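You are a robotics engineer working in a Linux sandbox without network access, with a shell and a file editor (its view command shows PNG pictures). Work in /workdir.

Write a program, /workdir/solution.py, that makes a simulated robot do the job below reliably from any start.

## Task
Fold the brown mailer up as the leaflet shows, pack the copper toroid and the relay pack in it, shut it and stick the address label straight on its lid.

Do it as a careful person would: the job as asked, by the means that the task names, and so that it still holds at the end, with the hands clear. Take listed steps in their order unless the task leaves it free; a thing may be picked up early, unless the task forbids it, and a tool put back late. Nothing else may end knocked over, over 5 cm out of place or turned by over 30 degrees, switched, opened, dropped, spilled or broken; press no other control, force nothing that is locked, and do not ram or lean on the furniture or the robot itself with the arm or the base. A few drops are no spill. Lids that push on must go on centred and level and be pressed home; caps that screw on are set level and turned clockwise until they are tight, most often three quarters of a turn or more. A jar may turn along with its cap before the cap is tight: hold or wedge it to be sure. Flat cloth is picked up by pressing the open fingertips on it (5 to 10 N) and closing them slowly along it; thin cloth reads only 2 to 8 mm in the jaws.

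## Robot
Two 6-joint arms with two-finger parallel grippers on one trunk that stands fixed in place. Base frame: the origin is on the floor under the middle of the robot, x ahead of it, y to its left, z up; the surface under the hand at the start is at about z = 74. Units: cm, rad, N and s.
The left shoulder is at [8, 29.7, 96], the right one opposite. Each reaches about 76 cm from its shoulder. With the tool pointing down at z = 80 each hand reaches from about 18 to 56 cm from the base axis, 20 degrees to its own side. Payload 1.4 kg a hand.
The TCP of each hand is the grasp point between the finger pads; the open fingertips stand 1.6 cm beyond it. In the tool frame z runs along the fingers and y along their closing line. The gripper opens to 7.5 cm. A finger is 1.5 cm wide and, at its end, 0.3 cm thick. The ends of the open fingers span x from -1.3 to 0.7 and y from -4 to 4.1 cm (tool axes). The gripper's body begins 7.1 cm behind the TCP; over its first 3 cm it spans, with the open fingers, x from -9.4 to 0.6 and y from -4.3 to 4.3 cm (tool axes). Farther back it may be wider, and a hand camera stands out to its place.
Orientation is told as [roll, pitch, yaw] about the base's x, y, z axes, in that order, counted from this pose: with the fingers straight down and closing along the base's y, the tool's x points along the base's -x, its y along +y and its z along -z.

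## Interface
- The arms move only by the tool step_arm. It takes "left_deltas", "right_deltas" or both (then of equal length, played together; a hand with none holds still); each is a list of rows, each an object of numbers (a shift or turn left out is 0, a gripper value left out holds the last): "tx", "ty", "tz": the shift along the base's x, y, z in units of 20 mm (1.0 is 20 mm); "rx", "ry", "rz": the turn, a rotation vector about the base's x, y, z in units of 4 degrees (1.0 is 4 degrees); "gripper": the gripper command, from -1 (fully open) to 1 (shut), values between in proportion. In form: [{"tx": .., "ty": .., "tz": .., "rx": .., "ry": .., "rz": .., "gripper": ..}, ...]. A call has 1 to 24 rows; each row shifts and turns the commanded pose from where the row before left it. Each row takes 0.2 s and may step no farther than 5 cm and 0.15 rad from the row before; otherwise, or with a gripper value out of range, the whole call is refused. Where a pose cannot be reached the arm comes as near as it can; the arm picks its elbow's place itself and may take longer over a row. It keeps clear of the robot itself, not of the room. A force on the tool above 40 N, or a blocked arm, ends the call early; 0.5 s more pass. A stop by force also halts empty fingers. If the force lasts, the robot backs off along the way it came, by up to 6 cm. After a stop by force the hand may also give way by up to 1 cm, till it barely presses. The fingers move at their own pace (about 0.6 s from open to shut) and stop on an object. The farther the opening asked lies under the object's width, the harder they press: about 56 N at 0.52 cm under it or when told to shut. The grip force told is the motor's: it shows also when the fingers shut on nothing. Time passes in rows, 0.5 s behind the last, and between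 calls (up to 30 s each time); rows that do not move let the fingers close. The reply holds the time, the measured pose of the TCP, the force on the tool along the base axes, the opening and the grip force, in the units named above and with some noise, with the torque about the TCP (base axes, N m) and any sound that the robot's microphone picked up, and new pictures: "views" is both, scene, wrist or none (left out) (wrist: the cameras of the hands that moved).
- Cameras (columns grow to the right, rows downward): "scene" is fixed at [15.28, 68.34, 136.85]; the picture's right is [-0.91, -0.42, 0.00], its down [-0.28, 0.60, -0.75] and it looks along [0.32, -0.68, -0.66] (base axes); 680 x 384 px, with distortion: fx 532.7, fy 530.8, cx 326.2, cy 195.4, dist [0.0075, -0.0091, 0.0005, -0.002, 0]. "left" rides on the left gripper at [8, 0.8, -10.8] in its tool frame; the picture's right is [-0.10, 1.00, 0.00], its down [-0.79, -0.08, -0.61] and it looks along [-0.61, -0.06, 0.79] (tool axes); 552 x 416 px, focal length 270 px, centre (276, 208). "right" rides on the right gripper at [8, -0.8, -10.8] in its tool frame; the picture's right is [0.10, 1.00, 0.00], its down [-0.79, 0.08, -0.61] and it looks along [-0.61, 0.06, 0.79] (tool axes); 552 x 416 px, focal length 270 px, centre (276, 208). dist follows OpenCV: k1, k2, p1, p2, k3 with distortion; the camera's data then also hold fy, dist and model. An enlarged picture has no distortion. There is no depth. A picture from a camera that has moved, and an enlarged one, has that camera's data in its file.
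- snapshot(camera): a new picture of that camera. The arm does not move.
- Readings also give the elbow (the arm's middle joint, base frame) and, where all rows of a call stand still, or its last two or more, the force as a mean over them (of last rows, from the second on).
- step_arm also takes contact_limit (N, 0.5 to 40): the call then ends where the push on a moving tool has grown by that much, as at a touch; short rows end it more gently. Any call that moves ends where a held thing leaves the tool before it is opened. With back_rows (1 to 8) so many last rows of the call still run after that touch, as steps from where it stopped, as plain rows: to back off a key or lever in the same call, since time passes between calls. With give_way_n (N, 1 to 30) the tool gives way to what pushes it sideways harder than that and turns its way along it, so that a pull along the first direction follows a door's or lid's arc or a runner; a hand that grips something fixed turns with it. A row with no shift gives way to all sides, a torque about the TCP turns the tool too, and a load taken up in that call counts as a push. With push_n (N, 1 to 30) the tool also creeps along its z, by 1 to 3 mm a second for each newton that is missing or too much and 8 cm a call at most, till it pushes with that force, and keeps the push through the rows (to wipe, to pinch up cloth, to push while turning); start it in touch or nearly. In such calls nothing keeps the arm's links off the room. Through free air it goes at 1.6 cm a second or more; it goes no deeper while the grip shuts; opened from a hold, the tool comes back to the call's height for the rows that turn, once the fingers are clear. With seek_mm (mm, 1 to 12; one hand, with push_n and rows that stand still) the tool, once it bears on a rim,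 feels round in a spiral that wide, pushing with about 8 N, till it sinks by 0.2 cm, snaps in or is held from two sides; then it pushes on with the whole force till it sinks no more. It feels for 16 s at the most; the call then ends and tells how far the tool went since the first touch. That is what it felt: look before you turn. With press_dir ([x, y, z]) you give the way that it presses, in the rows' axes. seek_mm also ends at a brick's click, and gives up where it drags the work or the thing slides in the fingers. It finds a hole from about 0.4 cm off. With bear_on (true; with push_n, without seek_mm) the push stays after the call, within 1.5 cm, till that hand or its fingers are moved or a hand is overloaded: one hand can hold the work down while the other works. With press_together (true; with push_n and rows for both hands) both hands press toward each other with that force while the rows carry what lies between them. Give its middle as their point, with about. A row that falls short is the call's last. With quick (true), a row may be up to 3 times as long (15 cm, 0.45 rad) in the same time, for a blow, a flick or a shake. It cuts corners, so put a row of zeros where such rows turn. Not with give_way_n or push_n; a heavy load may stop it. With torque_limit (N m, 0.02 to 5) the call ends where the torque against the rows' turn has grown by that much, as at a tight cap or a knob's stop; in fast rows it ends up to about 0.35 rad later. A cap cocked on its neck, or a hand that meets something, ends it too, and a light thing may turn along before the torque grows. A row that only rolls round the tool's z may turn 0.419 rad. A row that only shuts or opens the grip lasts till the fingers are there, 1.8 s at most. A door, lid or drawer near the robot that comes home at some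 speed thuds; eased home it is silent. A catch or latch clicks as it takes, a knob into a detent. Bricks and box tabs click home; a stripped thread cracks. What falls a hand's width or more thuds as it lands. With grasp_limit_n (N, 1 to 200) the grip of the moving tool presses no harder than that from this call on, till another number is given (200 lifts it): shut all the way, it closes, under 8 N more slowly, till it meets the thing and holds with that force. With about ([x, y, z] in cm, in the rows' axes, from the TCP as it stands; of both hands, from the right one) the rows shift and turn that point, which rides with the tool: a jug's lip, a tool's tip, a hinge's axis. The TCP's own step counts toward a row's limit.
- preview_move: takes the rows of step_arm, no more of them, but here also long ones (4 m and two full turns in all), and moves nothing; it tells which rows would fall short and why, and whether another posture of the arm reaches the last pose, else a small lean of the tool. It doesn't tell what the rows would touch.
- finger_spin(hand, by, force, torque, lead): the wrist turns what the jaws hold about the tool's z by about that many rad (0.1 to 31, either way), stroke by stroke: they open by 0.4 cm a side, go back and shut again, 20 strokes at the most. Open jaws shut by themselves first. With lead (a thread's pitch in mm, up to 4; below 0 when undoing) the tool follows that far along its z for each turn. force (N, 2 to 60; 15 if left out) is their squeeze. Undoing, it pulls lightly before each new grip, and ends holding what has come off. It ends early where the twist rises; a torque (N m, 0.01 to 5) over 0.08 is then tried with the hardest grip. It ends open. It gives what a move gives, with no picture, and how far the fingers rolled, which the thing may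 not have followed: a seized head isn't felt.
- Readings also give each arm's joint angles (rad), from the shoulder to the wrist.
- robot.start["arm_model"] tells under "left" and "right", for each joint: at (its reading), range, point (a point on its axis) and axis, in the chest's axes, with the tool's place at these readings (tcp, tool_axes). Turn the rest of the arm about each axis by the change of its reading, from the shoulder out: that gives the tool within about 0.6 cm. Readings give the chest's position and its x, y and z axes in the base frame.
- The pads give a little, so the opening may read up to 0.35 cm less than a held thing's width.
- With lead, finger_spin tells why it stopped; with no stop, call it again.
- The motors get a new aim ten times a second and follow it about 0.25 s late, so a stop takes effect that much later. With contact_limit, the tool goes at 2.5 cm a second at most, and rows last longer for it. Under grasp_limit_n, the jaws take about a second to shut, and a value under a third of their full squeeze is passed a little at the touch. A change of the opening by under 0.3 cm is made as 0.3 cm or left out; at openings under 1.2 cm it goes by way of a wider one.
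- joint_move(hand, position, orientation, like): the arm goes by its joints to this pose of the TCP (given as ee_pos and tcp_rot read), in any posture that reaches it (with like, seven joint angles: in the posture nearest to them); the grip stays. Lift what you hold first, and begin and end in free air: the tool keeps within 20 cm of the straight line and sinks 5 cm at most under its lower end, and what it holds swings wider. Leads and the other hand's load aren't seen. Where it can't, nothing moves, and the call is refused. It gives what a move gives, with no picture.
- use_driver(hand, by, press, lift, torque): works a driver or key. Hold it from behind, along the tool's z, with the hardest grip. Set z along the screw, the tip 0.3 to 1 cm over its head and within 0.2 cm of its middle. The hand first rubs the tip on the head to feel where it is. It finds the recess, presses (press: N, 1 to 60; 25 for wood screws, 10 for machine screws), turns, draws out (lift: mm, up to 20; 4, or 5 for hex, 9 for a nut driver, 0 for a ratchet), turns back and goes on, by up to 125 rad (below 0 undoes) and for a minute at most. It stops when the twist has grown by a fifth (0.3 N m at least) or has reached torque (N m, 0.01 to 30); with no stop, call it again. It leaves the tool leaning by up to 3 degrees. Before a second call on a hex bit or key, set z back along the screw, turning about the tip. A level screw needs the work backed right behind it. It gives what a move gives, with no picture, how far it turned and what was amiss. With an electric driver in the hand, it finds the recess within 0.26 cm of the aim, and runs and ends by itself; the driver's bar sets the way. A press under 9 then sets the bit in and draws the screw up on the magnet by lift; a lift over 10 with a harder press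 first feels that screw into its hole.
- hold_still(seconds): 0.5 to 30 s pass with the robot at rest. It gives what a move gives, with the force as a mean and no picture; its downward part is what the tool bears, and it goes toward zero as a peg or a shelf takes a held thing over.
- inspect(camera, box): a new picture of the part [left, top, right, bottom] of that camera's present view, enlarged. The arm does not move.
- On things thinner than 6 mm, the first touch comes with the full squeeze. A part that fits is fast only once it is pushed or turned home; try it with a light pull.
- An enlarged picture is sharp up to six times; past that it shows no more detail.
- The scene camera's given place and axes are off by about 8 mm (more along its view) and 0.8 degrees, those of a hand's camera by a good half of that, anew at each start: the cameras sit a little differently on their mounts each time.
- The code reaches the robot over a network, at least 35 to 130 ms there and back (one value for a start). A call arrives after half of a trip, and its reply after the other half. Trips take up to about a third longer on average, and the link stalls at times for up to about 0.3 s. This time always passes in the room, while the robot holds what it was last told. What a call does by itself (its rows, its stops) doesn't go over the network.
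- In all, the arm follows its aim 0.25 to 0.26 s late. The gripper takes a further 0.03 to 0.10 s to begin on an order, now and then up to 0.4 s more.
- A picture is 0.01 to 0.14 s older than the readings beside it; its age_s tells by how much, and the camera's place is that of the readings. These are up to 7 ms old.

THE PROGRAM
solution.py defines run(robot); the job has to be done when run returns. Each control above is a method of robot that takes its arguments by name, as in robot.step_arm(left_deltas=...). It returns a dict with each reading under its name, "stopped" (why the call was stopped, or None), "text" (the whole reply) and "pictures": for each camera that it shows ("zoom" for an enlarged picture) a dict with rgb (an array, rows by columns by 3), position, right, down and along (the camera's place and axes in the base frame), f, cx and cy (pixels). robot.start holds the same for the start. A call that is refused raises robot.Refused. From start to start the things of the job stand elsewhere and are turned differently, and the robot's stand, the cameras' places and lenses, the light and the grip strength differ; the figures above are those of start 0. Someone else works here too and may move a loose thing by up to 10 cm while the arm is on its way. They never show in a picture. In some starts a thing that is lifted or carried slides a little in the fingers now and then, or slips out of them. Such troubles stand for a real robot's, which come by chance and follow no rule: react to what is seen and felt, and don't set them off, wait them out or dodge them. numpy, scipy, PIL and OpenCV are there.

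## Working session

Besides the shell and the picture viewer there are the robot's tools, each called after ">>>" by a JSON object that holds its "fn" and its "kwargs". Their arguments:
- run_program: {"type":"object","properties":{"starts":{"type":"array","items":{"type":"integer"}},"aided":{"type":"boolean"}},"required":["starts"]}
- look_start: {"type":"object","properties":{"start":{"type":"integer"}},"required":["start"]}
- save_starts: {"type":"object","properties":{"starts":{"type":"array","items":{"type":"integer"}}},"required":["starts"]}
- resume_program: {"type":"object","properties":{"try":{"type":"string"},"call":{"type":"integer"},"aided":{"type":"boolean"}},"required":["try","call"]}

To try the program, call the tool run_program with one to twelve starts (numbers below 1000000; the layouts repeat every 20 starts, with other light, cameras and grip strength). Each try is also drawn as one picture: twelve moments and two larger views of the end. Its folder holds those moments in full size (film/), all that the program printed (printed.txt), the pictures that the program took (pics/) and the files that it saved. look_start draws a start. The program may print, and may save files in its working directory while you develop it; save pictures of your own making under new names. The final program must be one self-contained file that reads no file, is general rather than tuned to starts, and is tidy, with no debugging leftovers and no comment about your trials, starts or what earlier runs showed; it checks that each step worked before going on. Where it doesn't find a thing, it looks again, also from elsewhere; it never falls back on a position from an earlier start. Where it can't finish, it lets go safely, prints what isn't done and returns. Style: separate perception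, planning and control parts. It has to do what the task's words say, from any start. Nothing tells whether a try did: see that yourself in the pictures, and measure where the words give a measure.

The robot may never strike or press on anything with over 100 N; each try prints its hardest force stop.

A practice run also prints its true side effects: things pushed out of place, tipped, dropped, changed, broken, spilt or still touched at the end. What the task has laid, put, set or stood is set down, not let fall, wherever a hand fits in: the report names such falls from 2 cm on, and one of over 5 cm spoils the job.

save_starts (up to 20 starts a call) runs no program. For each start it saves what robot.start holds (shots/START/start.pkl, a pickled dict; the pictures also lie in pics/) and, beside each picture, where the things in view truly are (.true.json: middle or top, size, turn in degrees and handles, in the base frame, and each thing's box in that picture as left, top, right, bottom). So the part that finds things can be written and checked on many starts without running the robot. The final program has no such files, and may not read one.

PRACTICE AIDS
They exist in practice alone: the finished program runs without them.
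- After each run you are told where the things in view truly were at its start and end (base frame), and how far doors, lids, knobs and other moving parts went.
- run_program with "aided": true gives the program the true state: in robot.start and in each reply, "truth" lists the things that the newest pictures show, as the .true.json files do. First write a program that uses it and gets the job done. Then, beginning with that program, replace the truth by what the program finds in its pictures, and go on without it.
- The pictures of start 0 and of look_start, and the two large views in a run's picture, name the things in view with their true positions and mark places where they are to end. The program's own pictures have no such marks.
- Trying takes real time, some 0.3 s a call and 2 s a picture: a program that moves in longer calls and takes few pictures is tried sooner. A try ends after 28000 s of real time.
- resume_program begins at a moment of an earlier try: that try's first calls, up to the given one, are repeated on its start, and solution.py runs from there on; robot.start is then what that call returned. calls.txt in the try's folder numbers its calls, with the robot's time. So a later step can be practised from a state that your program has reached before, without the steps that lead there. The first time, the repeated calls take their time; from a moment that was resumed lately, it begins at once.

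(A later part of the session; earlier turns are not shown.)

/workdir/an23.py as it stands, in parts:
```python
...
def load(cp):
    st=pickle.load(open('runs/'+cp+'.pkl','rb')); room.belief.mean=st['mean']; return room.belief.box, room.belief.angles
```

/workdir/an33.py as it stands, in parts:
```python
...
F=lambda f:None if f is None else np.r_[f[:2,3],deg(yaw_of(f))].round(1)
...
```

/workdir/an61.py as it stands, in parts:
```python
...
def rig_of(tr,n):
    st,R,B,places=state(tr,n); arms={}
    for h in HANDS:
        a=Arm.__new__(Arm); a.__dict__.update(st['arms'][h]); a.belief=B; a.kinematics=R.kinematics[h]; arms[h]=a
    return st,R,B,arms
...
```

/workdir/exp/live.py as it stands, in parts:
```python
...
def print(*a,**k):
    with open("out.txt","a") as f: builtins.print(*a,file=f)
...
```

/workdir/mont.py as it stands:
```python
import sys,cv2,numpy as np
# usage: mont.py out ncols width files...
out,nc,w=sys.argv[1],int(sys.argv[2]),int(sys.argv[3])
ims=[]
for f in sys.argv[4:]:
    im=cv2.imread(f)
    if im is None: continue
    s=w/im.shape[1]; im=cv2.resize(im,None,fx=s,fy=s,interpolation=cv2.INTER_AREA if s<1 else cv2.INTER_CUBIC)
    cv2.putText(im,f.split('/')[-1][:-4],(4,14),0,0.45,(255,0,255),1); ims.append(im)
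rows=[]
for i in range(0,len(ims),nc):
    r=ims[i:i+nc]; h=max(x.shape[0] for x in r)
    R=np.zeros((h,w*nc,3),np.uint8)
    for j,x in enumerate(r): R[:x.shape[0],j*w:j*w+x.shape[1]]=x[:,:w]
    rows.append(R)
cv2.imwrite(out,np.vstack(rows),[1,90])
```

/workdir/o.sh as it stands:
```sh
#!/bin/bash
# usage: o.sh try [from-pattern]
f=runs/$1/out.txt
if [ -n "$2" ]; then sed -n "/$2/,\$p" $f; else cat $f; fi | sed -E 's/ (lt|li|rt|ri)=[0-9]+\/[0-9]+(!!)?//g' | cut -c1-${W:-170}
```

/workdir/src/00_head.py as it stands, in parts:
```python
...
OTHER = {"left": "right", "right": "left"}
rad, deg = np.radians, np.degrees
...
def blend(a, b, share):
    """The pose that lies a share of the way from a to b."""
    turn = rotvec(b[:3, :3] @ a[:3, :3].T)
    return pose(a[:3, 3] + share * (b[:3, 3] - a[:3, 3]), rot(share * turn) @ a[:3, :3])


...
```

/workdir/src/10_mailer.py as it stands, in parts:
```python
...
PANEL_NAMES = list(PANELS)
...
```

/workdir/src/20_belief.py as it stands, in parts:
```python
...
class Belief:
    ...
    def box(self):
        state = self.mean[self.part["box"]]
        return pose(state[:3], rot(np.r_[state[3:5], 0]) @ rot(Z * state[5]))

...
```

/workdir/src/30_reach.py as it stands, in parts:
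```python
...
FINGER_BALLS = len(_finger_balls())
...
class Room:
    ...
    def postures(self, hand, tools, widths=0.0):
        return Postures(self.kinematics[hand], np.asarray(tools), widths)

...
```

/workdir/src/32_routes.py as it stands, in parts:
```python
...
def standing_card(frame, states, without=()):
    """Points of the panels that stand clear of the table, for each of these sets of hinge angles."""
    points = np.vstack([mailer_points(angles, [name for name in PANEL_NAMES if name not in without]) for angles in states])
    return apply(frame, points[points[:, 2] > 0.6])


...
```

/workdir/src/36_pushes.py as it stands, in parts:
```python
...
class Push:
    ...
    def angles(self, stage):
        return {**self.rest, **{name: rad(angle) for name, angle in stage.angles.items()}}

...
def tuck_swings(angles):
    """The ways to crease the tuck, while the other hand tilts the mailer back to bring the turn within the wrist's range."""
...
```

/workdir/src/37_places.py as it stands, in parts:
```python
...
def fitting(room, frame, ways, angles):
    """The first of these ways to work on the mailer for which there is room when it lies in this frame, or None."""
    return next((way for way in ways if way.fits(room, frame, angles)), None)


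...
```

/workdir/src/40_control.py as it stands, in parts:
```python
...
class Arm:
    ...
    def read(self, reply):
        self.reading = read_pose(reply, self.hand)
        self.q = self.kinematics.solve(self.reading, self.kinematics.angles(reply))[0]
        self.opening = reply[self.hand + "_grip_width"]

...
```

```bash
cd /workdir; ./o.sh 135_start135 "TASK tuck" | head -40; grep -E "^(45[6-9]|46[0-9]|47[0-5]) " runs/135_start135/log.txt; ls runs/135_start135 | grep -E "^s4[5-7]"
```

```text
TASK tuck call 456 t 895 real 1100 cpu 98
  look[458] box [ 36.7   0.5 -94.9] err [0.8 0.9 1.1] lg=91/93
  look[461] box [ 36.2   0.6 -95.5] err [0.4 0.9 0.5] TILT 2 lg=88/93!!
     gripped[463] r tip [ 5.7  5.  16.7] w 0.23 f [-0.9, -2.2, 2.2]  
     at[464] r tip [ 5.4  9.3 15.4] w 0.23 f [-2.1, 0.2, 6.4] angles [22.4 -2.8 45. ] lag [ 0.3  0.5 -0.2] more [0. 0. 0.] 
     at[465] r tip [ 5.4 10.6 13.3] w 0.20 f [-2.3, -1.9, 6.4] angles [ 32  -4 109] lag [ 0.3  0.  -0.8] more [0. 0. 0.] 
     pushed[466] r tip [ 5.4 10.6 13.3] w 0.20 f [-2.3, -1.9, 6.4]  
  obs[475] box [  32.4    2.7 -111.9] err [0.8 0.7 1.1] tuck=57/56 lg=73/93!! rg=87/86
TASK lid call 475 t 959 real 1187 cpu 104
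  move [  32.4    2.7 -111.9] -> [ 37.5   0.  -92. ]
  look[477] box [  32.4    2.8 -111.9] err [0.8 0.8 1.1] lg=73/93!!
  obs[487] box [ 37.5   0.1 -91.2] err [0.8 0.9 0.8] tuck=57/56 lg=73/90!! rg=87/86
  look[490] box [ 37.5   0.1 -91.2] err [0.8 0.9 0.8] lg=73/90!!
  look[492] box [ 37.6   0.1 -91. ] err [0.9 0.9 1. ] lg=73/90!!
     wedged[493] r tip [ 0.6  1.5 12.2] w 4.52 f [7.8, 2.0, 2.5]  
     kept[497] r tip [ 0.5  0.3 11.4] w 4.47 f [-3.2, 0.9, 1.1] lag [ 0.1  0.2 -0.1] more [ 0.3  1.3 -0.4] 
     kept[501] r tip [ 0.8 -0.1 10.6] w 4.41 f [5.1, -0.8, 1.6] lag [-0.3 -0.1  0. ] more [-0.7 -0.2 -0.4] 
   [502] stopped in row 3 (right hand): the held thing left the tool; the commanded pose is now the measured one
     kept[506] r tip [ 0.6 -0.3 10.2] w 4.29 f [4.2, -3.2, 7.4] lag [-0.1 -0.4 -0.2] more [-1.  -2.5 -1.6] 
   [508] stopped in row 1 (right hand): the held thing left the tool; the commanded pose is now the measured one
     kept[510] r tip [ 0.6 -1.   9.5] w 4.32 f [6.6, -4.8, 9.7] lag [-0.1 -0.1 -0.2] more [-1.  -4.  -3.1] 
     leaned[510] r tip [ 0.6 -1.   9.5] w 4.32 f [6.6, -4.8, 9.7]  
   [511] stopped in row 6 (right hand): the held thing left the tool; the commanded pose is now the measured one
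     kept[516] r tip [ 0.5 -0.9  8.5] w 3.65 f [4.1, 1.7, 0.3] lag [ 0.1 -0.4  0.2] more [ 2.6 -4.7 -0.6] 
     kept[520] r tip [ 0.5 -1.1  8. ] w 3.97 f [6.5, 1.5, 1.3] lag [ 0.2 -0.5 -0. ] more [ 3.4 -7.2 -0.8] 
     kept[524] r tip [ 0.5 -1.1  8. ] w 3.89 f [2.4, -0.9, 4.8] lag [ 0.2 -0.7 -0.5] more [  4.3 -10.6  -3.5] 
lid: something is in the hand's way
     trouble: lg=79 tuck=64 front=90 lid=8 back=90 rg=87 ['shut', 'shut', 'keep_to']
  obs[537] box [ 34.2   1.4 -85.1] err [0.7 0.8 0.9] lid=8/8 tuck=64/65 lg=79/87!! rg=87/87
TASK lid call 537 t 1046 real 1300 cpu 117
  move [ 34.2   1.4 -85.1] -> [ 37.5   0.  -92. ]
lid: no room to slide the mailer
     trouble: tuck=64 lg=79 rg=87 lid=8 ['shut', 'stroke', 'prepare', '<lambda>', '_', 'move', '__init__']
  obs[544] box [ 34.2   1.4 -85.1] err [0.7 0.8 0.9] lid=8/8 tuck=64/65 lg=79/84!! rg=87/88
TASK lid call 544 t 1054 real 1314 cpu 122
  move [ 34.2   1.4 -85.1] -> [ 37.5   0.  -92. ]
lid: no room to slide the mailer
     trouble: tuck=64 lg=79 rg=87 lid=8 ['shut', 'stroke', 'prepare', '<lambda>', '_', 'move', '__init__']
  obs[551] box [ 34.2   1.4 -85.1] err [0.7 0.8 0.9] front=90/91 lid=8/8 tuck=64/65 lg=79/83 rg=87/88
TASK lid call 551 t 1062 real 1327 cpu 127
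457 902.3 l14r14 [32.01, 9.16, 82.37] w3.19 f[-1.5, -0.9, 3.5] | [40.73, -10.69, 92.52] w5.05 f[-7.1, 0.6, -0.3]
459 906.3 l15 [32.41, 3.71, 79.08] w0.00 f[6.0, -2.0, 5.7] | [40.78, -10.67, 92.56] w5.05 f[-7.1, 0.1, 0.2]
460 907.3 r2 [32.4, 3.73, 79.07] w0.00 f[5.0, -2.8, 4.9] | [40.54, -10.54, 92.53] w5.05 f[1.0, -0.4, 1.8]
462 909.5 r7 [32.38, 3.75, 79.07] w0.00 f[5.7, -2.8, 6.0] | [40.51, -7.6, 90.77] w5.05 f[-1.0, -1.6, 3.0]
463 911.1 r5 [32.4, 3.76, 79.06] w0.00 f[4.7, -2.2, 6.4] | [40.49, -7.59, 90.72] w0.23 f[-0.9, -2.2, 2.2]
464 913.1 l7r7 [33.88, 3.36, 82.45] w0.00 f[-6.9, 0.1, 2.1] | [44.76, -7.87, 89.15] w0.23 f[-2.1, 0.2, 6.4]
465 916.8 l15r15 [35.62, 3.36, 83.13] w0.00 f[-7.9, -1.4, 1.3] | [46.01, -7.61, 86.03] w0.20 f[-2.3, -1.9, 6.4]
466 942.4 hold_still [35.77, 3.34, 83.17] w0.00 f[-5.7, -0.5, 0.5] | [46.12, -7.58, 85.95] w0.20 f[-1.8, -0.8, 5.5]
467 944.9 l9r9 [32.58, 3.09, 80.34] w0.00 f[4.9, -0.7, -2.6] | [38.25, -7.35, 88.87] w2.00 f[4.1, 0.7, -3.2]
468 946.5 r5 [32.56, 3.09, 80.34] w0.00 f[4.9, -0.7, -1.9] | [36.27, -10.29, 89.51] w2.00 f[2.8, 2.2, -3.4]
469 947.8 l4 [32.68, 2.86, 80.65] w3.16 f[0.4, 1.4, -1.4] | [36.23, -10.31, 89.47] w2.00 f[2.5, 3.2, -2.7]
470 949.2 l4 [31.44, 9.24, 82.58] w3.19 f[0.7, -1.5, -3.6] | [36.22, -10.32, 89.46] w2.00 f[2.9, 2.2, -2.5]
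471 955.0 l24r24 [29.83, 9.83, 95.31] w0.00 f[-0.1, 0.6, -4.9] | [36.34, -9.76, 91.61] w0.00 f[1.1, -1.1, -5.5]
472 958.8 l15r15 [26.63, 12.14, 98.8] w0.00 f[-0.1, 2.2, -4.8] | [27.1, -13.89, 97.95] w0.00 f[0.9, -2.2, -3.5]
s456_obs_left.jpg
s456_obs_right.jpg
s456_obs_scene.jpg
s458_look_left.jpg
s461_look_right.jpg
s475_obs_left.jpg
s475_obs_right.jpg
s475_obs_scene.jpg
s477_look_left.jpg
```

```bash
cd /workdir; python3 mont.py v/a.jpg 2 700 runs/135_start135/s458_look_left.jpg runs/135_start135/s461_look_right.jpg runs/135_start135/s466_pushed.jpg runs/135_start135/s456_obs_scene.jpg; ls runs/135_start135/s46*
```

```text
runs/135_start135/s461_look_right.jpg[ WARN:0@0.037] global loadsave.cpp:275 findDecoder imread_('runs/135_start135/s466_pushed.jpg'): can't open/read file: check file path/integrity
```

View /workdir/v/a.jpg

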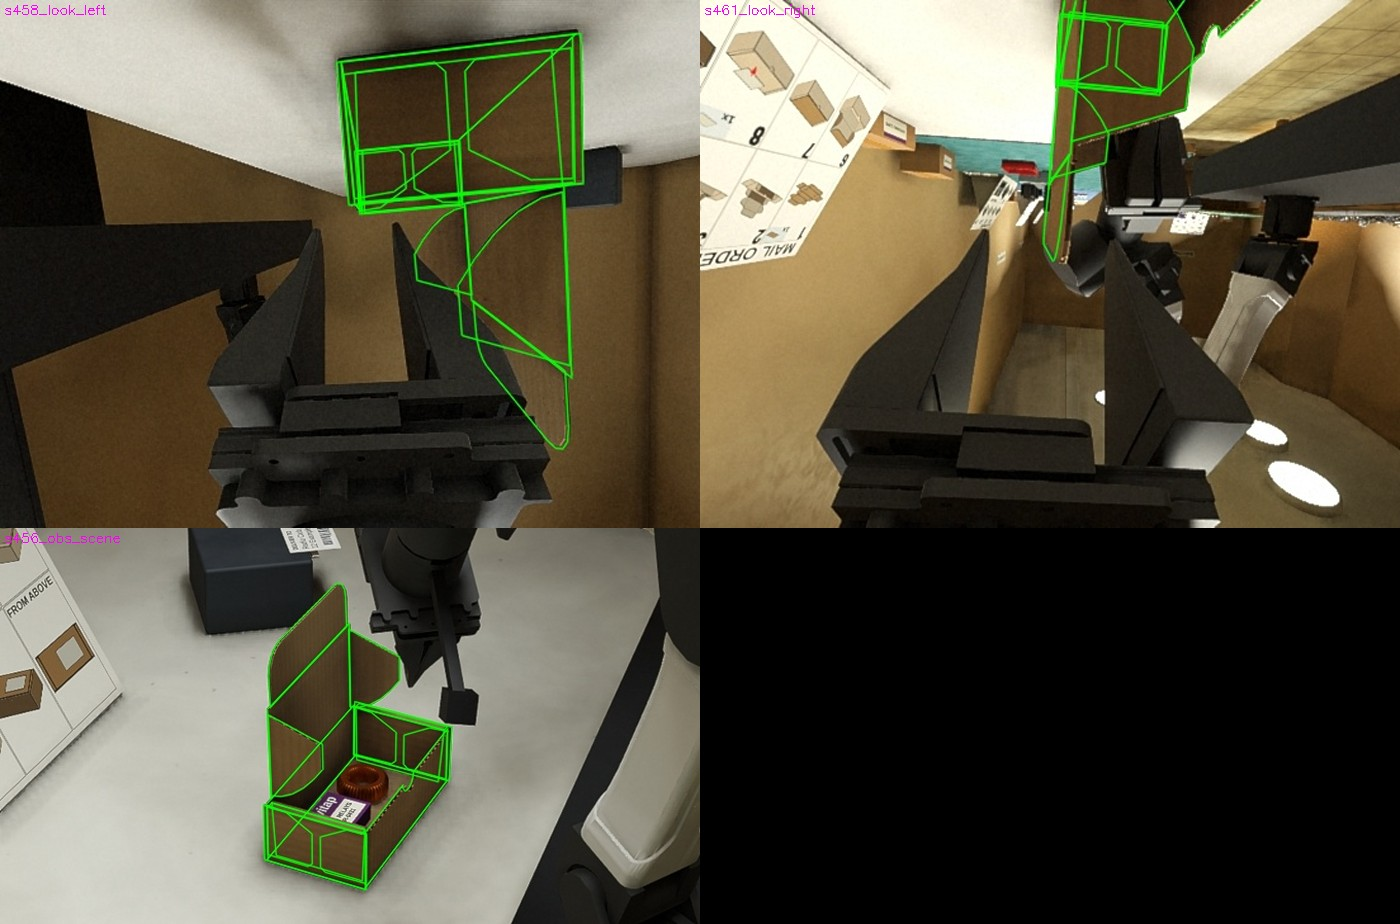

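```bash
cd /workdir; cat > an75.py <<'E'
import pickle,cv2,numpy as np,glob
ims=[]
for tr,n in (('135_start135',461),):
    k=pickle.load(open(glob.glob('runs/%s/k%03d_*.pkl'%(tr,n))[0],'rb'))
    im=k['pics'][0]['rgb'][...,::-1]
    cv2.imwrite('v/a.jpg',cv2.resize(im[0:220,240:440][::-1,::-1],None,fx=4,fy=4,interpolation=cv2.INTER_CUBIC))
E
python3 an75.py; for s in 121 123 124 125 126 131 133 135 154; do n=$(grep "TASK tuck" runs/135_start$s/out.txt | head -1 | awk '{print $4}'); echo == $s $n; W=170 ./o.sh 135_start$s "TASK tuck" | grep -E "look|obs|move" | head -4;  grep -E " l15 | r15 " runs/135_start$s/log.txt | awk -v n=$n '$1>n' | head -1; done; grep -n "def finger_section" -A8 src/*.py; grep -n "^CARD\|^TIP\|^HEIGHT" src/*.py
```

```text
== 121 564
  look[567] box [ 37.5   0.8 -92.1] err [-0.1  0.3 -0.1]
  look[571] box [ 37.    1.  -91.1] err [-0.5  0.5  0.9] TILT 3 lg=88/91
  obs[585] box [  32.7    3.3 -108.9] err [-0.1  0.2  0.1] tuck=55/55 lg=73/92!! rg=87/86
  move [  32.7    3.3 -108.9] -> [ 37.5   0.  -92. ]
568 1126.8 l15 [33.85, 4.75, 78.78] w0.00 f[5.4, -2.9, 5.6] | [42.98, -8.39, 94.52] w4.98 f[-7.5, -0.5, -1.4]
== 123 500
  look[504] box [ 34.8   1.  -90.8] err [0.1 1.  1.2]
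  look[506] box [ 35.    1.1 -90.2] err [-0.2  1.   0.8] TILT 2
  obs[520] box [ 34.4   2.5 -91.9] err [0.1 1.1 2.1] tuck=58/58 lg=90/92 rg=87/87
  look[524] box [ 34.4   2.5 -91.9] err [0.1 1.1 2.1]
505 986.5 l15 [29.86, 3.35, 79.96] w0.26 f[2.6, -0.8, 5.2] | [39.75, -10.26, 92.31] w5.02 f[-6.8, 0.9, -1.1]
== 124 815
  look[819] box [ 37.5   0.4 -93.5] err [0.  0.7 0.5]
  look[822] box [ 37.1   0.5 -95. ] err [-0.4  0.7  0. ] TILT 3 front=88/91
  obs[836] box [  33.6    2.4 -105.8] err [0.5 0.1 7.2] tuck=56/59 lg=72/88!! rg=87/84
  move [  33.6    2.4 -105.8] -> [ 37.5   6.  -92. ]
820 1537.6 l15 [34.03, 3.59, 78.99] w0.00 f[4.8, -2.6, 6.2] | [41.79, -10.37, 93.15] w5.05 f[-6.8, 1.0, 0.4]
== 125 471
  look[473] box [ 37.6   0.8 -97.7] err [ 0.  -0.7 -0.7] lg=91/94
  look[477] box [ 37.6   0.8 -97.6] err [-0.2 -0.5 -0.6] TILT 1 lg=91/94
  obs[491] box [ 37.5   1.8 -98.1] err [ 0.  -0.7 -1.1] tuck=59/56 lg=91/94 rg=87/87
  look[493] box [ 37.5   1.8 -98.1] err [ 0.  -0.7 -1.1] lg=91/94
474 946.7 l15 [33.72, 6.41, 78.28] w0.26 f[4.7, 0.4, 5.7] | [41.25, -8.58, 94.93] w4.96 f[-7.3, -0.7, -1.0]
== 126 564
  look[568] box [ 37.3  -0.3 -93.1] err [-0.8 -0.1 -1.1]
  look[572] box [ 36.8  -0.3 -92. ] err [-1.2 -0.1  0. ] TILT 3
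  obs[586] box [  32.7    2.3 -111.2] err [-0.7 -0.1 -0.2] front=89/88 tuck=57/57 lg=73/90!! rg=87/87
  move [  32.7    2.3 -111.2] -> [ 37.5 -12.  -83. ]
569 1127.1 l15 [34.76, 3.2, 78.66] w0.00 f[5.9, -3.0, 5.8] | [43.01, -9.56, 93.84] w5.02 f[-6.8, 0.6, -1.1]
== 131 583
  look[587] box [ 36.3   3.2 -94.5] err [-1.6 -0.6 -1.5] front=89/92 tuck=-1/1
  look[591] box [ 35.6   3.4 -93.7] err [-2.  -0.4 -0.7] TILT 3 lg=86/91
  obs[605] box [  32.     4.6 -106.9] err [-0.7 -1.4  4.1] tuck=57/60 lg=72/91!! rg=88/84
  move [  32.     4.6 -106.9] -> [ 37.5 -15.  -83. ]
588 1098.8 l15 [34.3, 7.26, 79.08] w0.00 f[4.9, -1.7, 5.7] | [42.1, -4.58, 96.03] w5.00 f[-6.9, -0.9, -1.0]
== 133 585
  look[589] box [ 37.4   3.1 -91.5] err [0.8 0.1 0.5]
  look[593] box [ 37.5   3.1 -90.4] err [0.8 0.1 0.6] TILT 1
  obs[607] box [ 37.1   4.1 -91.2] err [ 0.8  0.2 -0.2] tuck=60/59 lg=90/92 rg=89/89
  look[611] box [ 37.1   4.1 -91.2] err [ 0.8  0.2 -0.2]
590 1164.2 l15 [32.16, 7.09, 78.17] w0.25 f[3.7, -0.8, 6.8] | [41.23, -6.95, 93.63] w4.97 f[-7.3, 0.3, -1.0]
== 135 456
  look[458] box [ 36.7   0.5 -94.9] err [0.8 0.9 1.1] lg=91/93
  look[461] box [ 36.2   0.6 -95.5] err [0.4 0.9 0.5] TILT 2 lg=88/93!!
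  obs[475] box [  32.4    2.7 -111.9] err [0.8 0.7 1.1] tuck=57/56 lg=73/93!! rg=87/86
  move [  32.4    2.7 -111.9] -> [ 37.5   0.  -92. ]
459 906.3 l15 [32.41, 3.71, 79.08] w0.00 f[6.0, -2.0, 5.7] | [40.78, -10.67, 92.56] w5.05 f[-7.1, 0.1, 0.2]
== 154 519
  move [ 33.    1.  -94.4] -> [ 37.5   0.  -92. ]
  look[523] box [ 33.    1.  -94.4] err [-0.3  0.  -0.4]
  obs[533] box [ 36.7  -0.2 -93.4] err [-0.3  0.1 -0.4] lid=3/5 lg=84/84 rg=87/86
  look[537] box [ 36.7  -0.3 -93.4] err [-0.3  0.  -0.4]
524 1053.4 l15 [29.01, 5.71, 78.23] w0.22 f[5.7, -3.1, 6.1] | [36.78, -29.83, 93.73] w0.00 f[-6.0, 0.9, -1.8]
src/30_reach.py:10:def finger_section(back):
src/30_reach.py-11-    """A finger's extent along the tool's x, and its thickness, so far behind its tip."""
src/30_reach.py-12-    return -0.55 - 0.87 * back, 0.6, np.interp(back, [0, 2.6, 7], [0.28, 0.65, 2.1])
src/30_reach.py-13-
src/30_reach.py-14-
src/30_reach.py-15-def _finger_balls():
src/30_reach.py-16-    balls = []
src/30_reach.py-17-    for back in (0.3, 1.1, 2.1, 3.3, 4.7, 6.2, 7.7):
src/30_reach.py-18-        low, high, thickness = finger_section(back)
src/00_head.py:25:TIP = 1.6  # the fingertips stand this far beyond the TCP
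src/10_mailer.py:4:CARD = 0.15
src/30_reach.py:79:TIP_CORNERS = np.array([(x, y, TIP) for x in (-0.55, 0.6) for y in (-0.28, 0.28)])
```

View /workdir/v/a.jpg

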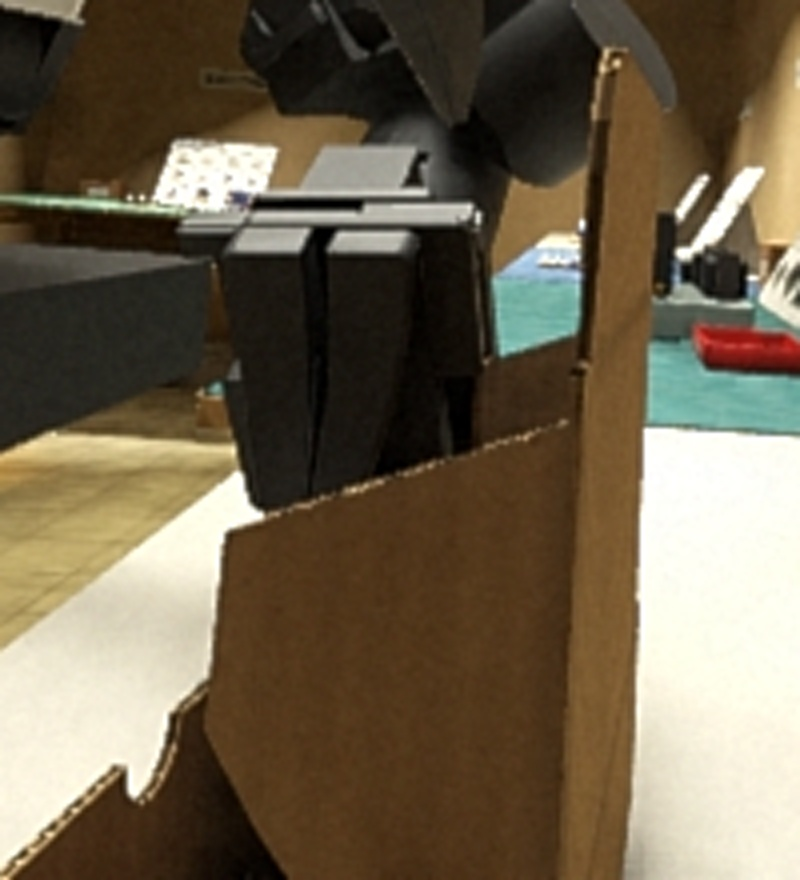

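```bash
cd /workdir; cat an61.py | head -30; cat an33.py | head -30; cat src/30_reach.py | sed -n 1,144p
```

```text
exec(open('an33.py').read())
def rig_of(tr,n):
    st,R,B,places=state(tr,n); arms={}
    for h in HANDS:
        a=Arm.__new__(Arm); a.__dict__.update(st['arms'][h]); a.belief=B; a.kinematics=R.kinematics[h]; arms[h]=a
    return st,R,B,arms
def detail(R,h,P,card):
    c,r=P.centres,P.radii; body=slice(FINGER_BALLS,None)
    g=dict(body=R.body_leeway(h,P),table_z=(c[...,body,2]-r[body]-TABLE_Z).min(-1),card=(cKDTree(card).query(c)[0]-r).min(-1),**{k:(b.distance(c)-r).min(-1) for k,b in R.things.items()})
    return g
if __name__=='__main__':
  for tr,n in (('133_start84',201),('133_start91',395)):
    if n==395:
        st,R,B,arms=rig_of(tr,385); P,B2,T=pics_of('runs/%s/k395_obs.pkl'%tr); reassess(B2,P,[],None); B.mean=B2.mean
        now=vantages(R,B.box,B.angles)
    else:
        st,R,B,arms=rig_of(tr,n); now={h:arms[h].goal for h in HANDS}
    plan=fitting(R,B.box,wall_creases(B.angles),B.angles); print(tr,F(B.box),plan.hand)
    targets={plan.hand:B.box@plan.drawn_back(plan.stages[0]),OTHER[plan.hand]:B.box@plan.hold.approach}
    card=apply(B.box,mailer_points(B.angles))
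    for h in HANDS:
        print(h,'now',now[h][:3,3],now[h][:3,2],'to',targets[h][:3,3],targets[h][:3,2],deg(R.postures(h,now[h]).q),deg(R.postures(h,targets[h]).q))
        print('   ',{k:np.round(v,1) for k,v in detail(R,h,R.postures(h,[now[h],targets[h]]),card).items()})
    try:
        t0=time.time(); tools=plan_route(R,now,targets,dict(left=(0,0),right=(0,0)),card); print(len(tools),time.time()-t0)
        for h in HANDS: print(h,detail(R,h,R.postures(h,[s[h] for s in tools]),card)['card'],np.array([apply(inv(B.box)@s[h],FINGERTIP) for s in tools])[-5:])
    except Trouble as e: print(e)
exec(open('an25.py').read())
np.set_printoptions(precision=2,suppress=True,linewidth=200)
F=lambda f:None if f is None else np.r_[f[:2,3],deg(yaw_of(f))].round(1)
def state(tr,n):
    st=pickle.load(open('runs/%s/cp%03d.pkl'%(tr,n),'rb')); B=Belief(); B.mean,B.cov=st['mean'],st['cov']
    R=Room({h:Kinematics(st['start'],h) for h in HANDS},B); tb=Table.__new__(Table); tb.__dict__.update(st['table']); tb.__dict__.setdefault('side',min(-58,st['label'][1,3]-24)); R.things['table']=tb; R.things['feeder']=feeder_block(st['label'])
    places={i:st['places'][i.name] for i in ITEMS if i.name in st['places']}
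    for i,f in places.items(): R.things[i.name]=i.block(f)
    return st,R,B,places
if 0:
  for tr,n in (('119_start25',51),('119_start34',50),('119_start37',42)):
    st,R,B,places=state(tr,n)
    for h in HANDS:
        a=st['arms'][h]; print(tr,h,'mount',a['mount'][:3,3]-a['nominal_mount'][:3,3],B.mean[B.part[h]][:22])
# ---------------------------------------------------------------- planning: what the arms can reach

WRIST = vec(-4.4, 0, -16.62)  # where the last two joints' axes meet, in the tool frame


def _between(a, b, count):
    return [np.asarray(a) + (np.asarray(b) - np.asarray(a)) * share for share in np.linspace(0, 1, count)]


def finger_section(back):
    """A finger's extent along the tool's x, and its thickness, so far behind its tip."""
    return -0.55 - 0.87 * back, 0.6, np.interp(back, [0, 2.6, 7], [0.28, 0.65, 2.1])


def _finger_balls():
    balls = []
    for back in (0.3, 1.1, 2.1, 3.3, 4.7, 6.2, 7.7):
        low, high, thickness = finger_section(back)
        radius = max(thickness / 2, 0.3)
        balls += [(x, thickness / 2, TIP - back, radius)
                  for x in np.linspace(low + radius, high - radius, 2 + int((high - low) / 2.2))]
    balls.append((-8.6, 1.1, -6.3, 1.15))
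    return np.vstack([np.array(balls) * [1, side, 1, 1] for side in (-1, 1)])


# Balls that cover a hand with shut fingers (x, y, z in the tool frame, and radius); the fingers' come first, their racks' last.
FINGER_BALLS = len(_finger_balls())
HAND_BALLS = np.vstack(
    [_finger_balls()] + [(x, y, -8.2, 1.0) for x in (-8.6, -5.9, -3.2, -0.4) for y in (-3.5, -1.2, 1.2, 3.5)]
    + [(-4.4, 0, -12.5, 3.3), (*WRIST, 4.0)] + _between((1.5, 0, -11.7, 0.9), (8.7, 0, -11.7, 1.7), 4)
    + [(-8.4, -4.8, -8.2, 0.7), (-0.6, 4.8, -8.2, 0.7)])
JAW_SIDES = np.r_[np.sign(HAND_BALLS[:FINGER_BALLS, 1]), np.zeros(len(HAND_BALLS) - FINGER_BALLS - 2), 1, -1]


class Postures:
    """Closed-form joint angles of one arm for an array of tool poses, and balls that cover the arm."""

    UPPER, FORE, FORE_SKEW, LINK = 26.4, 25.22, rad(13.76), 7.39

    def __init__(self, kinematics, tools, widths=0.0):
        side = -SIDES[kinematics.hand]
        column, shoulder_z = kinematics.points[0], kinematics.points[1, 2]
        axes, origin = tools[..., :3, :3], tools[..., :3, 3]
        wrist = origin + axes @ WRIST
        away = (wrist - column) * [1, 1, 0]
        distance = np.linalg.norm(away, axis=-1)
        out = away / distance[..., None]
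        across = np.cross(Z, out)
        dot = lambda a, b: np.sum(a * b, -1)
        in_plane = lambda angle: out * np.sin(angle)[..., None] + Z * np.cos(angle)[..., None]
        along = axes[..., 2]
        dip = (np.arctan2(dot(along, out), along[..., 2]) + rad(80)) % rad(360) - rad(80)
        link, knuckle = in_plane(dip), in_plane(dip + rad(90))
        r, z = distance - self.LINK * np.sin(dip) - 2.0, wrist[..., 2] - self.LINK * np.cos(dip) - shoulder_z
        bend = np.arccos(np.clip((r ** 2 + z ** 2 - self.UPPER ** 2 - self.FORE ** 2) / (2 * self.UPPER * self.FORE), -1, 1))
        lift = np.arctan2(r, z) - np.arctan2(self.FORE * np.sin(bend), self.UPPER + self.FORE * np.cos(bend))
        elbow = bend + self.FORE_SKEW
        spin = np.arctan2(-side * dot(axes[..., 0], np.cross(along, knuckle)), dot(axes[..., 0], knuckle))
        self.q = np.stack([-side * np.arctan2(out[..., 1], out[..., 0]), lift, elbow, dip - lift - elbow,
                           np.arccos(np.clip(-side * dot(along, across), -1, 1)), spin], -1)
        low, high = kinematics.limits.T
        self.margin = np.minimum(np.minimum(self.q - low, high - self.q).min(-1), bend - rad(33))

        fourth, fore = wrist - self.LINK * link, in_plane(lift + bend)
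        arm = (_between(fourth - 24 * fore, fourth - 5 * fore, 6) + [fourth - 1.1 * across, fourth + 1.1 * across]
               + _between(fourth + 2 * link - 5.2 * knuckle, wrist - 6.2 * knuckle, 3))
        own = HAND_BALLS[:, :3] + (np.asarray(widths)[..., None] / 2 * JAW_SIDES)[..., None] * Y
        hand = origin[..., None, :] + own @ np.swapaxes(axes, -1, -2)
        self.centres = np.concatenate([hand, np.stack(arm, -2)], -2)
        self.radii = np.r_[HAND_BALLS[:, 3], [3.0] * 6, [4.3] * 2, [3.7] * 3]


def clearance(a, b, radii):
    """Least distance between two sets of balls; leading axes broadcast."""
    apart = np.linalg.norm(a[..., :, None, :] - b[..., None, :, :], axis=-1)
    return (apart - radii[:, None] - radii[None, :]).min((-1, -2))


TIP_CORNERS = np.array([(x, y, TIP) for x in (-0.55, 0.6) for y in (-0.28, 0.28)])
ARM_GAP = 1.5


def tip_corner(axes, direction):
    """The corner of the shut fingertips that lies farthest along a direction."""
    return TIP_CORNERS[np.argmax(TIP_CORNERS @ axes.T @ direction)]


class Block:
    """An obstacle: a box with a pose and half sizes."""

    def __init__(self, place, half):
        self.place, self.half = place, np.asarray(half, float)

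    def distance(self, points):
        beyond = np.abs(apply(inv(self.place), points)) - self.half
        return np.linalg.norm(np.maximum(beyond, 0), axis=-1) + np.minimum(beyond.max(-1), 0)


class Room:
    """What the arms have to keep clear of."""

    BEAM = Block(pose((0, 0, 81)), (16.6, 43, 5.3))

    def __init__(self, kinematics, belief):
        self.kinematics, self.belief, self.things = kinematics, belief, {}
        self.caution = 0.0  # more distance to keep from the robot itself, after it has refused a move

    def without(self, *names):
        room = copy.copy(self)
        room.things = {name: thing for name, thing in self.things.items() if name not in names}
        return room

    def postures(self, hand, tools, widths=0.0):
        return Postures(self.kinematics[hand], np.asarray(tools), widths)

    def commanded(self, hand, steps):
        """The postures that the motors are sent to for these steps: off by the arm's errors, and farther in a push."""
        arm, tools = self.kinematics[hand], []
        for step, q in zip(steps, self.postures(hand, [step.target for step in steps]).q):
            tool = step.target if step.force is None else arm.chain(q + arm.lead(q, step.force, step.at))[0]
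            tools.append(twisted(tool, -self.belief.arm_error(hand, error_basis(arm, q, 0))))
        return self.postures(hand, tools, [step.width or 0 for step in steps])

    def body_leeway(self, hand, postures):
        """For each posture, how far (cm) it stays from the robot's body and from the joints' limits."""
        centres, radii, own = postures.centres, postures.radii, slice(len(HAND_BALLS))
        column = np.linalg.norm((centres[..., own, :] - self.kinematics[hand].points[0])[..., :2], axis=-1)
        return np.minimum.reduce([(self.BEAM.distance(centres) - radii).min(-1), (column - radii[own] - 8).min(-1),
                                  deg(postures.margin) / 5])

    def leeway(self, hand, postures, card=None):
        """The same, with the table, the things on it and these points of card counted in."""
        centres, radii, body = postures.centres, postures.radii, slice(FINGER_BALLS, None)
        gaps = [self.body_leeway(hand, postures), (centres[..., body, 2] - radii[body] - TABLE_Z).min(-1)]
        gaps += [(block.distance(centres) - radii).min(-1) for block in self.things.values()]
        if card is not None and len(card):
            gaps.append((cKDTree(card).query(centres, distance_upper_bound=9)[0] - radii).min(-1))
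        return np.minimum.reduce(gaps)

    def allows(self, hand, stroke, card, margin=0.4):
        """Whether a hand can go through these steps."""
        postures = self.postures(hand, [step.target for step in stroke], [step.width or 0 for step in stroke])
        return (self.leeway(hand, postures, card).min() > margin
                and self.body_leeway(hand, self.commanded(hand, stroke)).min() > 0.6 + self.caution)
```

```bash
cd /workdir; cat > an75.py <<'E'
exec(open('an61.py').read().split("if __name__")[0])
for tr,n in (('135_start135',456),('135_start125',471),('135_start131',583),('135_start133',585)):
    st,R,B,arms=rig_of(tr,n)
    plan=fitting(R,B.box,tuck_swings(B.angles),B.angles); g=plan.hold; h=OTHER[plan.hand]
    print(tr,plan.hand,F(B.box),'lid',deg(B.angles['lid']),deg(B.angles['back']))
    P=R.postures(h,[B.box@g.approach,B.box@g.first]); print(deg(P.q))
    P=R.postures(h,[B.box@blend(g.approach,g.first,k) for k in np.linspace(0,1,5)],[g.width]*5)
    for name in ('left wing','lid','left top'):
        c=standing_card(B.box,[B.angles],[n for n in PANEL_NAMES if n!=name]); print('  ',name,(cKDTree(c).query(P.centres)[0]-P.radii).min(-1),(cKDTree(c).query(P.centres)[0]-P.radii).argmin(-1),FINGER_BALLS)
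E
python3 an75.py; cat src/32_routes.py | sed -n 1,40p; grep -n "def choose_hold" -A28 src/32_routes.py
```

```text
135_start135 right [ 36.7   0.5 -94.9] lid -1.1429770552108385 89.58575137173173
[[ 15.3   20.13 133.99   9.7   32.47 -70.28]
 [ 25.58  28.33 135.78 -14.14  36.55 -53.54]]
   left wing [2.63 1.91 1.23 0.92 0.73] [28 34 38 43 44] 48
   lid [6.46 5.98 5.5  4.92 4.7 ] [38 38 55 55 55] 48
   left top [1.03 0.65 0.78 0.72 0.67] [25 27 30 37 41] 48
135_start125 right [ 37.6   0.8 -97.6] lid -0.9864916668599486 89.28521062790807
[[ 13.6   24.07 126.99  19.76  31.51 -78.56]
 [ 23.55  30.26 130.41  -4.64  34.38 -60.98]]
   left wing [2.72 2.   1.31 1.01 0.79] [28 34 38 43 44] 48
   lid [6.51 6.03 5.55 4.98 4.76] [38 38 55 55 55] 48
   left top [1.04 0.64 0.76 0.72 0.67] [25 27 30 37 41] 48
135_start131 right [ 36.3   3.2 -94.5] lid -0.19247736762141182 88.5015010599278
[[ 10.25  20.75 132.2   20.01  31.28 -78.91]
 [ 21.04  27.16 136.36  -6.87  34.15 -59.59]]
   left wing [2.35 1.56 0.87 0.57 0.52] [28 34 38 43 44] 48
   lid [6.16 5.65 5.17 4.6  4.4 ] [38 42 55 55 55] 48
   left top [1.   0.6  0.71 0.64 0.58] [25 27 30 37 41] 48
135_start133 right [ 37.4   3.1 -91.5] lid -1.046126492134998 89.49044856715865
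[[ 10.78  18.62 136.06  10.94  32.14 -72.28]
 [ 21.52  26.84 138.46 -14.46  36.17 -54.47]]
   left wing [2.55 1.82 1.18 0.86 0.73] [28 34 38 43 44] 48
   lid [6.47 5.99 5.51 4.93 4.71] [38 38 55 55 55] 48
   left top [1.04 0.63 0.74 0.71 0.66] [25 27 30 37 41] 48
def rest_pose(hand, height=94.0):
    """A place for a hand that has nothing to do."""
    side = -SIDES[hand]
    return pose((36, 30 * side, height), aimed(Z - 0.2 * X, -X + 0.3 * side * Y))


def sweep(room, route, stride, turn):
    """Tool poses of both hands on the way through a list of joint angles, in steps of a given size."""
    stages = []
    for start, end in zip(route, route[1:]):
        poses = lambda share: {hand: room.kinematics[hand].chain(start[hand] + share * (end[hand] - start[hand]))[0] for hand in HANDS}
        coarse = [poses(share) for share in np.linspace(0, 1, 5)]
        steps = np.array([gap(a[hand], b[hand]) for a, b in zip(coarse, coarse[1:]) for hand in HANDS]) / [stride, turn]
        count = max(1, math.ceil(4 * steps.max()))
        stages += [poses((i + 1) / count) for i in range(count)]
    return stages


def lifted(room, hand, tool, height):
    """Joint angles with the fingertips at least so high, as nearly over the given pose as the arm can."""
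    rise = max(0.0, height - apply(tool, [0, 0, TIP])[2])
    inward = unit((room.kinematics[hand].points[0] - tool[:3, 3]) * [1, 1, 0])
    tilts = [turn_about(tool[:3, 3], np.cross(Z, inward) * rad(tilt)) @ tool for tilt in (0, 10, 20, 30, 40)]
    postures = room.postures(hand, [raised(option, rise) for option in tilts])
    return postures.q[np.argmax(postures.margin > rad(4))]


def plan_route(room, now, targets, widths, card):
    """Poses for both hands, row by row, from the present ones to the targets, clear of everything and slower where
    room is scant, and the row from which on the fingers may move; `widths` are their openings at the start and at the end."""
    goals = {**now, **targets}
    joints = lambda tools: {hand: room.postures(hand, tools[hand]).q for hand in HANDS}
    rests = joints({hand: rest_pose(hand) for hand in HANDS})
    top = max([card[:, 2].max()] + [TABLE_Z + 2]) + 2.5

    def candidates(now, goals):
        start, end = joints(now), joints(goals)
        yield [start, end]
        for height in (top, top + 4, top + 9):
            up, over = ({hand: lifted(room, hand, tools[hand], height) if hand in targets else start[hand]
103:def choose_hold(room, hand, frame, holds, stroke, states):
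104-    """The first of these holds that leaves room for the other hand's stroke and for the panels it moves, or None."""
105-    tools, touched = np.array([hold.tool for hold in holds]), holds[0].touched
106-    tilt = max(state.get("tilt", 0) for state in states) * isinstance(holds[0], FrontGrip)
107-    states = [{**state, "tilt": 0.0} for state in states] if tilt else states
108-    postures = room.postures(hand, frame @ np.stack([tools, [hold.approach for hold in holds]], 1), holds[0].width)
109-    fit = room.leeway(hand, postures, standing_card(frame, [states[0], states[-1]], touched)).min(1) > 0.6
110-    fit &= room.leeway(hand, room.postures(hand, frame @ tools), standing_card(frame, states, touched)) > 0.6
111-    fit &= room.leeway(hand, room.postures(hand, frame @ tilted(tilt) @ tools)) > 0.6
112-    worker = room.commanded(OTHER[hand], [step.within(frame) for step in stroke])
113-    for index in np.flatnonzero(fit):
114-        if clearance(postures.centres[index, :, None], worker.centres, worker.radii).min() > ARM_GAP:
115-            pushing = room.commanded(hand, [Step(holds[index].tool, force=holds[index].force).within(frame)])
116-            if min(room.body_leeway(hand, pushing).min() - 0.4, clearance(pushing.centres, worker.centres, worker.radii).min() - ARM_GAP) > room.caution:
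117-                return holds[index]
118-    return None
```

```bash
cd /workdir; grep -E "TASK|obs" runs/135_start154/out.txt | sed -n 8,62p | cut -c1-170; echo; W=150 ./o.sh 135_start123 "TASK lid" | head -24
```

```text
  obs[88] box [ 38.1   2.4 -84.7] err [-0.2  0.   0.3] 
TASK front call 88 t 144 real 163 cpu 22
  obs[107] box [ 38.4   2.5 -85.3] err [-0.2  0.   0.7] front=14/12
TASK front call 107 t 181 real 198 cpu 25
  obs[126] box [ 38.4   2.4 -85.2] err [-0.2  0.  -0.2] front=23/21
TASK front call 126 t 218 real 230 cpu 28
  obs[139] box [ 38.4   2.4 -85.5] err [-0.2  0.   0.5] front=80/78
TASK back call 139 t 249 real 264 cpu 31
  obs[177] box [ 38.8   2.3 -86. ] err [-0.3  0.   0. ] front=80/78
TASK back call 177 t 328 real 369 cpu 39
  obs[199] box [ 38.7   2.2 -85.6] err [-0.3 -0.1  0.4] front=78/76 lbe=-7/-7
TASK right back ear call 199 t 406 real 469 cpu 56
  obs[229] box [ 38.8   2.7 -84.6] err [-0.4 -0.1  0.4] front=80/78 lbe=-4/-6 rbe=55/55
TASK right back ear call 229 t 454 real 532 cpu 61
  obs[251] box [ 38.9   2.8 -84.7] err [-0.3  0.   0.3] front=80/78 lbe=-4/-6 rbe=85/85
TASK left back ear call 251 t 490 real 587 cpu 66
  obs[273] box [ 38.8   2.8 -84.4] err [-0.3  0.   0.6] front=80/78 lbe=88/89 lfe=-1/2 rbe=85/85
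TASK left front ear call 273 t 530 real 641 cpu 71
  obs[292] box [ 39.1   2.8 -86.4] err [-0.4  0.   0.6] front=76/75 lbe=88/89 lfe=87/90 rbe=85/85
TASK right front ear call 292 t 573 real 686 cpu 76
  obs[310] box [ 39.4   2.7 -85. ] err [-0.3 -0.1  0. ] front=74/72 lbe=88/89 lfe=87/90 rbe=85/84 rfe=88/90
TASK uprighting call 310 t 613 real 728 cpu 80
  obs[323] box [ 37.6  -0.1 -92.4] err [-0.3 -0.1 -0.4] lbe=88/89 lfe=87/89 ro=0/2 rt=0/-2 rbe=85/84 rfe=88/89
  obs[340] box [ 37.3  -0.  -92.9] err [-0.4 -0.   0.1] front=80/80 lbe=88/89 lfe=87/88 ro=0/2 rt=0/-2 rbe=85/84 rfe=88/88
TASK uprighting call 340 t 674 real 799 cpu 89
  obs[359] box [ 37.3  -0.  -92.9] err [-0.4 -0.   0.1] front=80/80 lbe=88/89 lfe=87/88 ro=0/2 rt=0/-3 rbe=85/84 rfe=88/88
TASK rolling call 359 t 713 real 841 cpu 93
  obs[390] box [ 37.    0.4 -93.1] err [-0.4  0.  -0.1] front=89/90 lfe=87/88 rt=80/89!! ri=98/89!!
TASK rolling call 390 t 763 real 915 cpu 98
  obs[422] box [ 37.4   0.2 -93.8] err [-0.4 -0.1  0.2] lt=82/89!! li=96/89!! rt=80/89!! ri=98/89!!
TASK relay pack call 422 t 814 real 994 cpu 102
  obs[442] box [ 37.    0.3 -93.1] err [-0.4 -0.1 -0.1] lt=82/89!! li=96/89!! rt=80/89!! ri=98/89!!
TASK contents call 442 t 848 real 1029 cpu 104
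  obs[448] box [ 37.    0.3 -93. ] err [-0.4 -0.1  0. ] lt=82/89!! li=96/89!! rt=80/89!! ri=98/89!!
TASK copper toroid call 448 t 855 real 1037 cpu 105
  obs[474] box [ 36.6   0.4 -94. ] err [-0.4 -0.1  0. ] lt=82/89!! li=96/89!! rt=80/89!! ri=98/89!!
TASK contents call 474 t 897 real 1077 cpu 108
  obs[480] box [ 36.6   0.4 -94.1] err [-0.4 -0.1 -0.1] lt=82/89!! li=96/89!! rt=80/89!! ri=98/89!!
TASK right wing call 480 t 904 real 1085 cpu 109
  obs[499] box [ 34.4   0.8 -94. ] err [-0.4 -0.1  0. ] lid=3/4 lt=82/89!! rt=80/89!! ri=98/90!! rg=87/86
TASK left wing call 499 t 969 real 1187 cpu 114
  obs[519] box [ 33.    1.  -94.4] err [-0.3  0.  -0.4] lt=82/88!! li=96/89!! lg=84/86 rt=80/89!! ri=98/90!! rg=87/85
TASK tuck call 519 t 1040 real 1280 cpu 119
  obs[533] box [ 36.7  -0.2 -93.4] err [-0.3  0.1 -0.4] lid=3/5 lt=82/88!! li=96/89!! lg=84/84 rt=80/89!! ri=98/90!! rg=87/86
  obs[554] box [ 36.6  -1.  -89.8] err [-0.4  0.   0.2] tuck=59/58 lt=82/88!! li=96/89!! lg=84/84 rt=80/89!! ri=98/90!! rg=87/86
TASK lid call 554 t 1126 real 1414 cpu 128
  obs[607] box [ 29.7  -0.8 -87.4] err [-0.3 -0.1  0.6] lid=7/6 tuck=93/91 lt=82/88!! li=96/89!! lg=84/86 rt=80/89!! rg=87/86
TASK lid call 607 t 1201 real 1527 cpu 139
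  obs[621] box [ 37.   -3.1 -93.3] err [-0.3  0.  -0.3] tuck=93/91 lt=82/88!! li=96/90!! lg=84/87 rt=80/89!! ri=98/90!! rg=87/86
  obs[677] box [ 32.   -2.8 -91.2] err [-0.2  0.  -0.2] tuck=93/91 lt=82/88!! li=96/90!! lg=84/87 rt=80/89!! ri=98/90!! rg=86/86
TASK lid call 677 t 1298 real 1684 cpu 154
  obs[691] box [ 36.6  -0.2 -93.2] err [-0.2  0.  -0.2] lid=9/9 tuck=93/91 lt=82/88!! li=96/90!! lg=84/87 rt=80/88!! ri=98/90!! rg=86/87
  obs[739] box [ 31.8  -0.2 -90.8] err [-0.2  0.   0.2] lid=14/13 tuck=93/91 lt=82/88!! lg=84/87 rt=80/89!! ri=98/89!! rg=86/87
TASK lid call 739 t 1385 real 1799 cpu 167
  obs[753] box [ 38.9   0.1 -93.7] err [-0.3  0.1  0.3] lid=12/11 tuck=93/91 lt=82/88!! lg=79/85!! rt=80/89!! ri=98/89!! rg=86/86

TASK lid call 520 t 1038 real 1356 cpu 118
  look[524] box [ 34.4   2.5 -91.9] err [0.1 1.1 2.1]
  look[528] box [ 34.5   2.4 -91.7] err [0.2 1.  2.3]
     wedged[529] r tip [ 0.5  1.4 12.2] w 4.55 f [5.1, 0.7, 2.8]  
   [530] stopped in row 3 (right hand): the held thing left the tool; the commanded pose is now the measured one
     kept[534] r tip [ 0.3  0.3 11.5] w 4.26 f [-1.5, 1.5, 7.1] lag [ 0.2  0.2 -0.2] more [ 1.4  1.2 -1.1] 
     kept[538] r tip [ 0.7 -0.2 10.5] w 4.36 f [4.1, -0.3, -0.5] lag [-0.2  0.1  0.2] more [ 0.3  1.6 -0.1] 
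     kept[539] r tip [ 0.6 -0.7 10. ] w 4.32 f [6.4, 2.1, 3.5] lag [-0.1  0.   0. ] more [ 0.1  1.6 -0.1] 
     kept[543] r tip [ 0.6 -0.8  9.3] w 4.26 f [8.1, 1.6, 1.6] lag [-0.1 -0.4  0. ] more [-0.2 -0.3 -0. ] 
     leaned[543] r tip [ 0.6 -0.8  9.3] w 4.26 f [8.1, 1.6, 1.6]  
   [545] stopped in row 3 (right hand): the held thing left the tool; the commanded pose is now the measured one
     kept[546] r tip [ 0.5 -1.4  8.6] w 3.60 f [0.6, 1.7, 7.0] lag [0.1 0.2 0. ] more [0.1 0.2 0.1] 
     kept[550] r tip [ 0.5 -1.3  8.2] w 3.80 f [2.3, -0.7, 7.7] lag [ 0.1 -0.3 -0.2] more [ 0.7 -1.3 -1. ] 
     kept[554] r tip [ 0.6 -2.8  6.9] w 3.76 f [2.2, 1.3, 3.5] lag [-0.1  0.9  0.6] more [ 0.7 -0.5 -1. ] 
lid: something is in the hand's way
     trouble: tuck=78 lg=90 front=89 lid=28 rg=87 back=91 ['shut', 'shut', 'keep_to']
  obs[563] box [ 33.3   2.5 -92.5] err [0.1 1.  1.5] lid=28/29 tuck=78/75 lg=90/91 rg=87/86
TASK lid call 563 t 1094 real 1429 cpu 124
  move [ 33.3   2.5 -92.5] -> [ 37.5   0.  -92. ]
lid: no room to slide the mailer
     trouble: tuck=78 rg=87 lg=90 lid=28 ['shut', 'stroke', 'prepare', '<lambda>', '_', 'move', '__init__']
  obs[570] box [ 33.2   2.5 -92.5] err [0.  1.  1.5] lid=28/30 tuck=78/75 lg=90/90 rg=87/86
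TASK lid call 570 t 1102 real 1444 cpu 128
  move [ 33.2   2.5 -92.5] -> [ 37.5   0.  -92. ]
```

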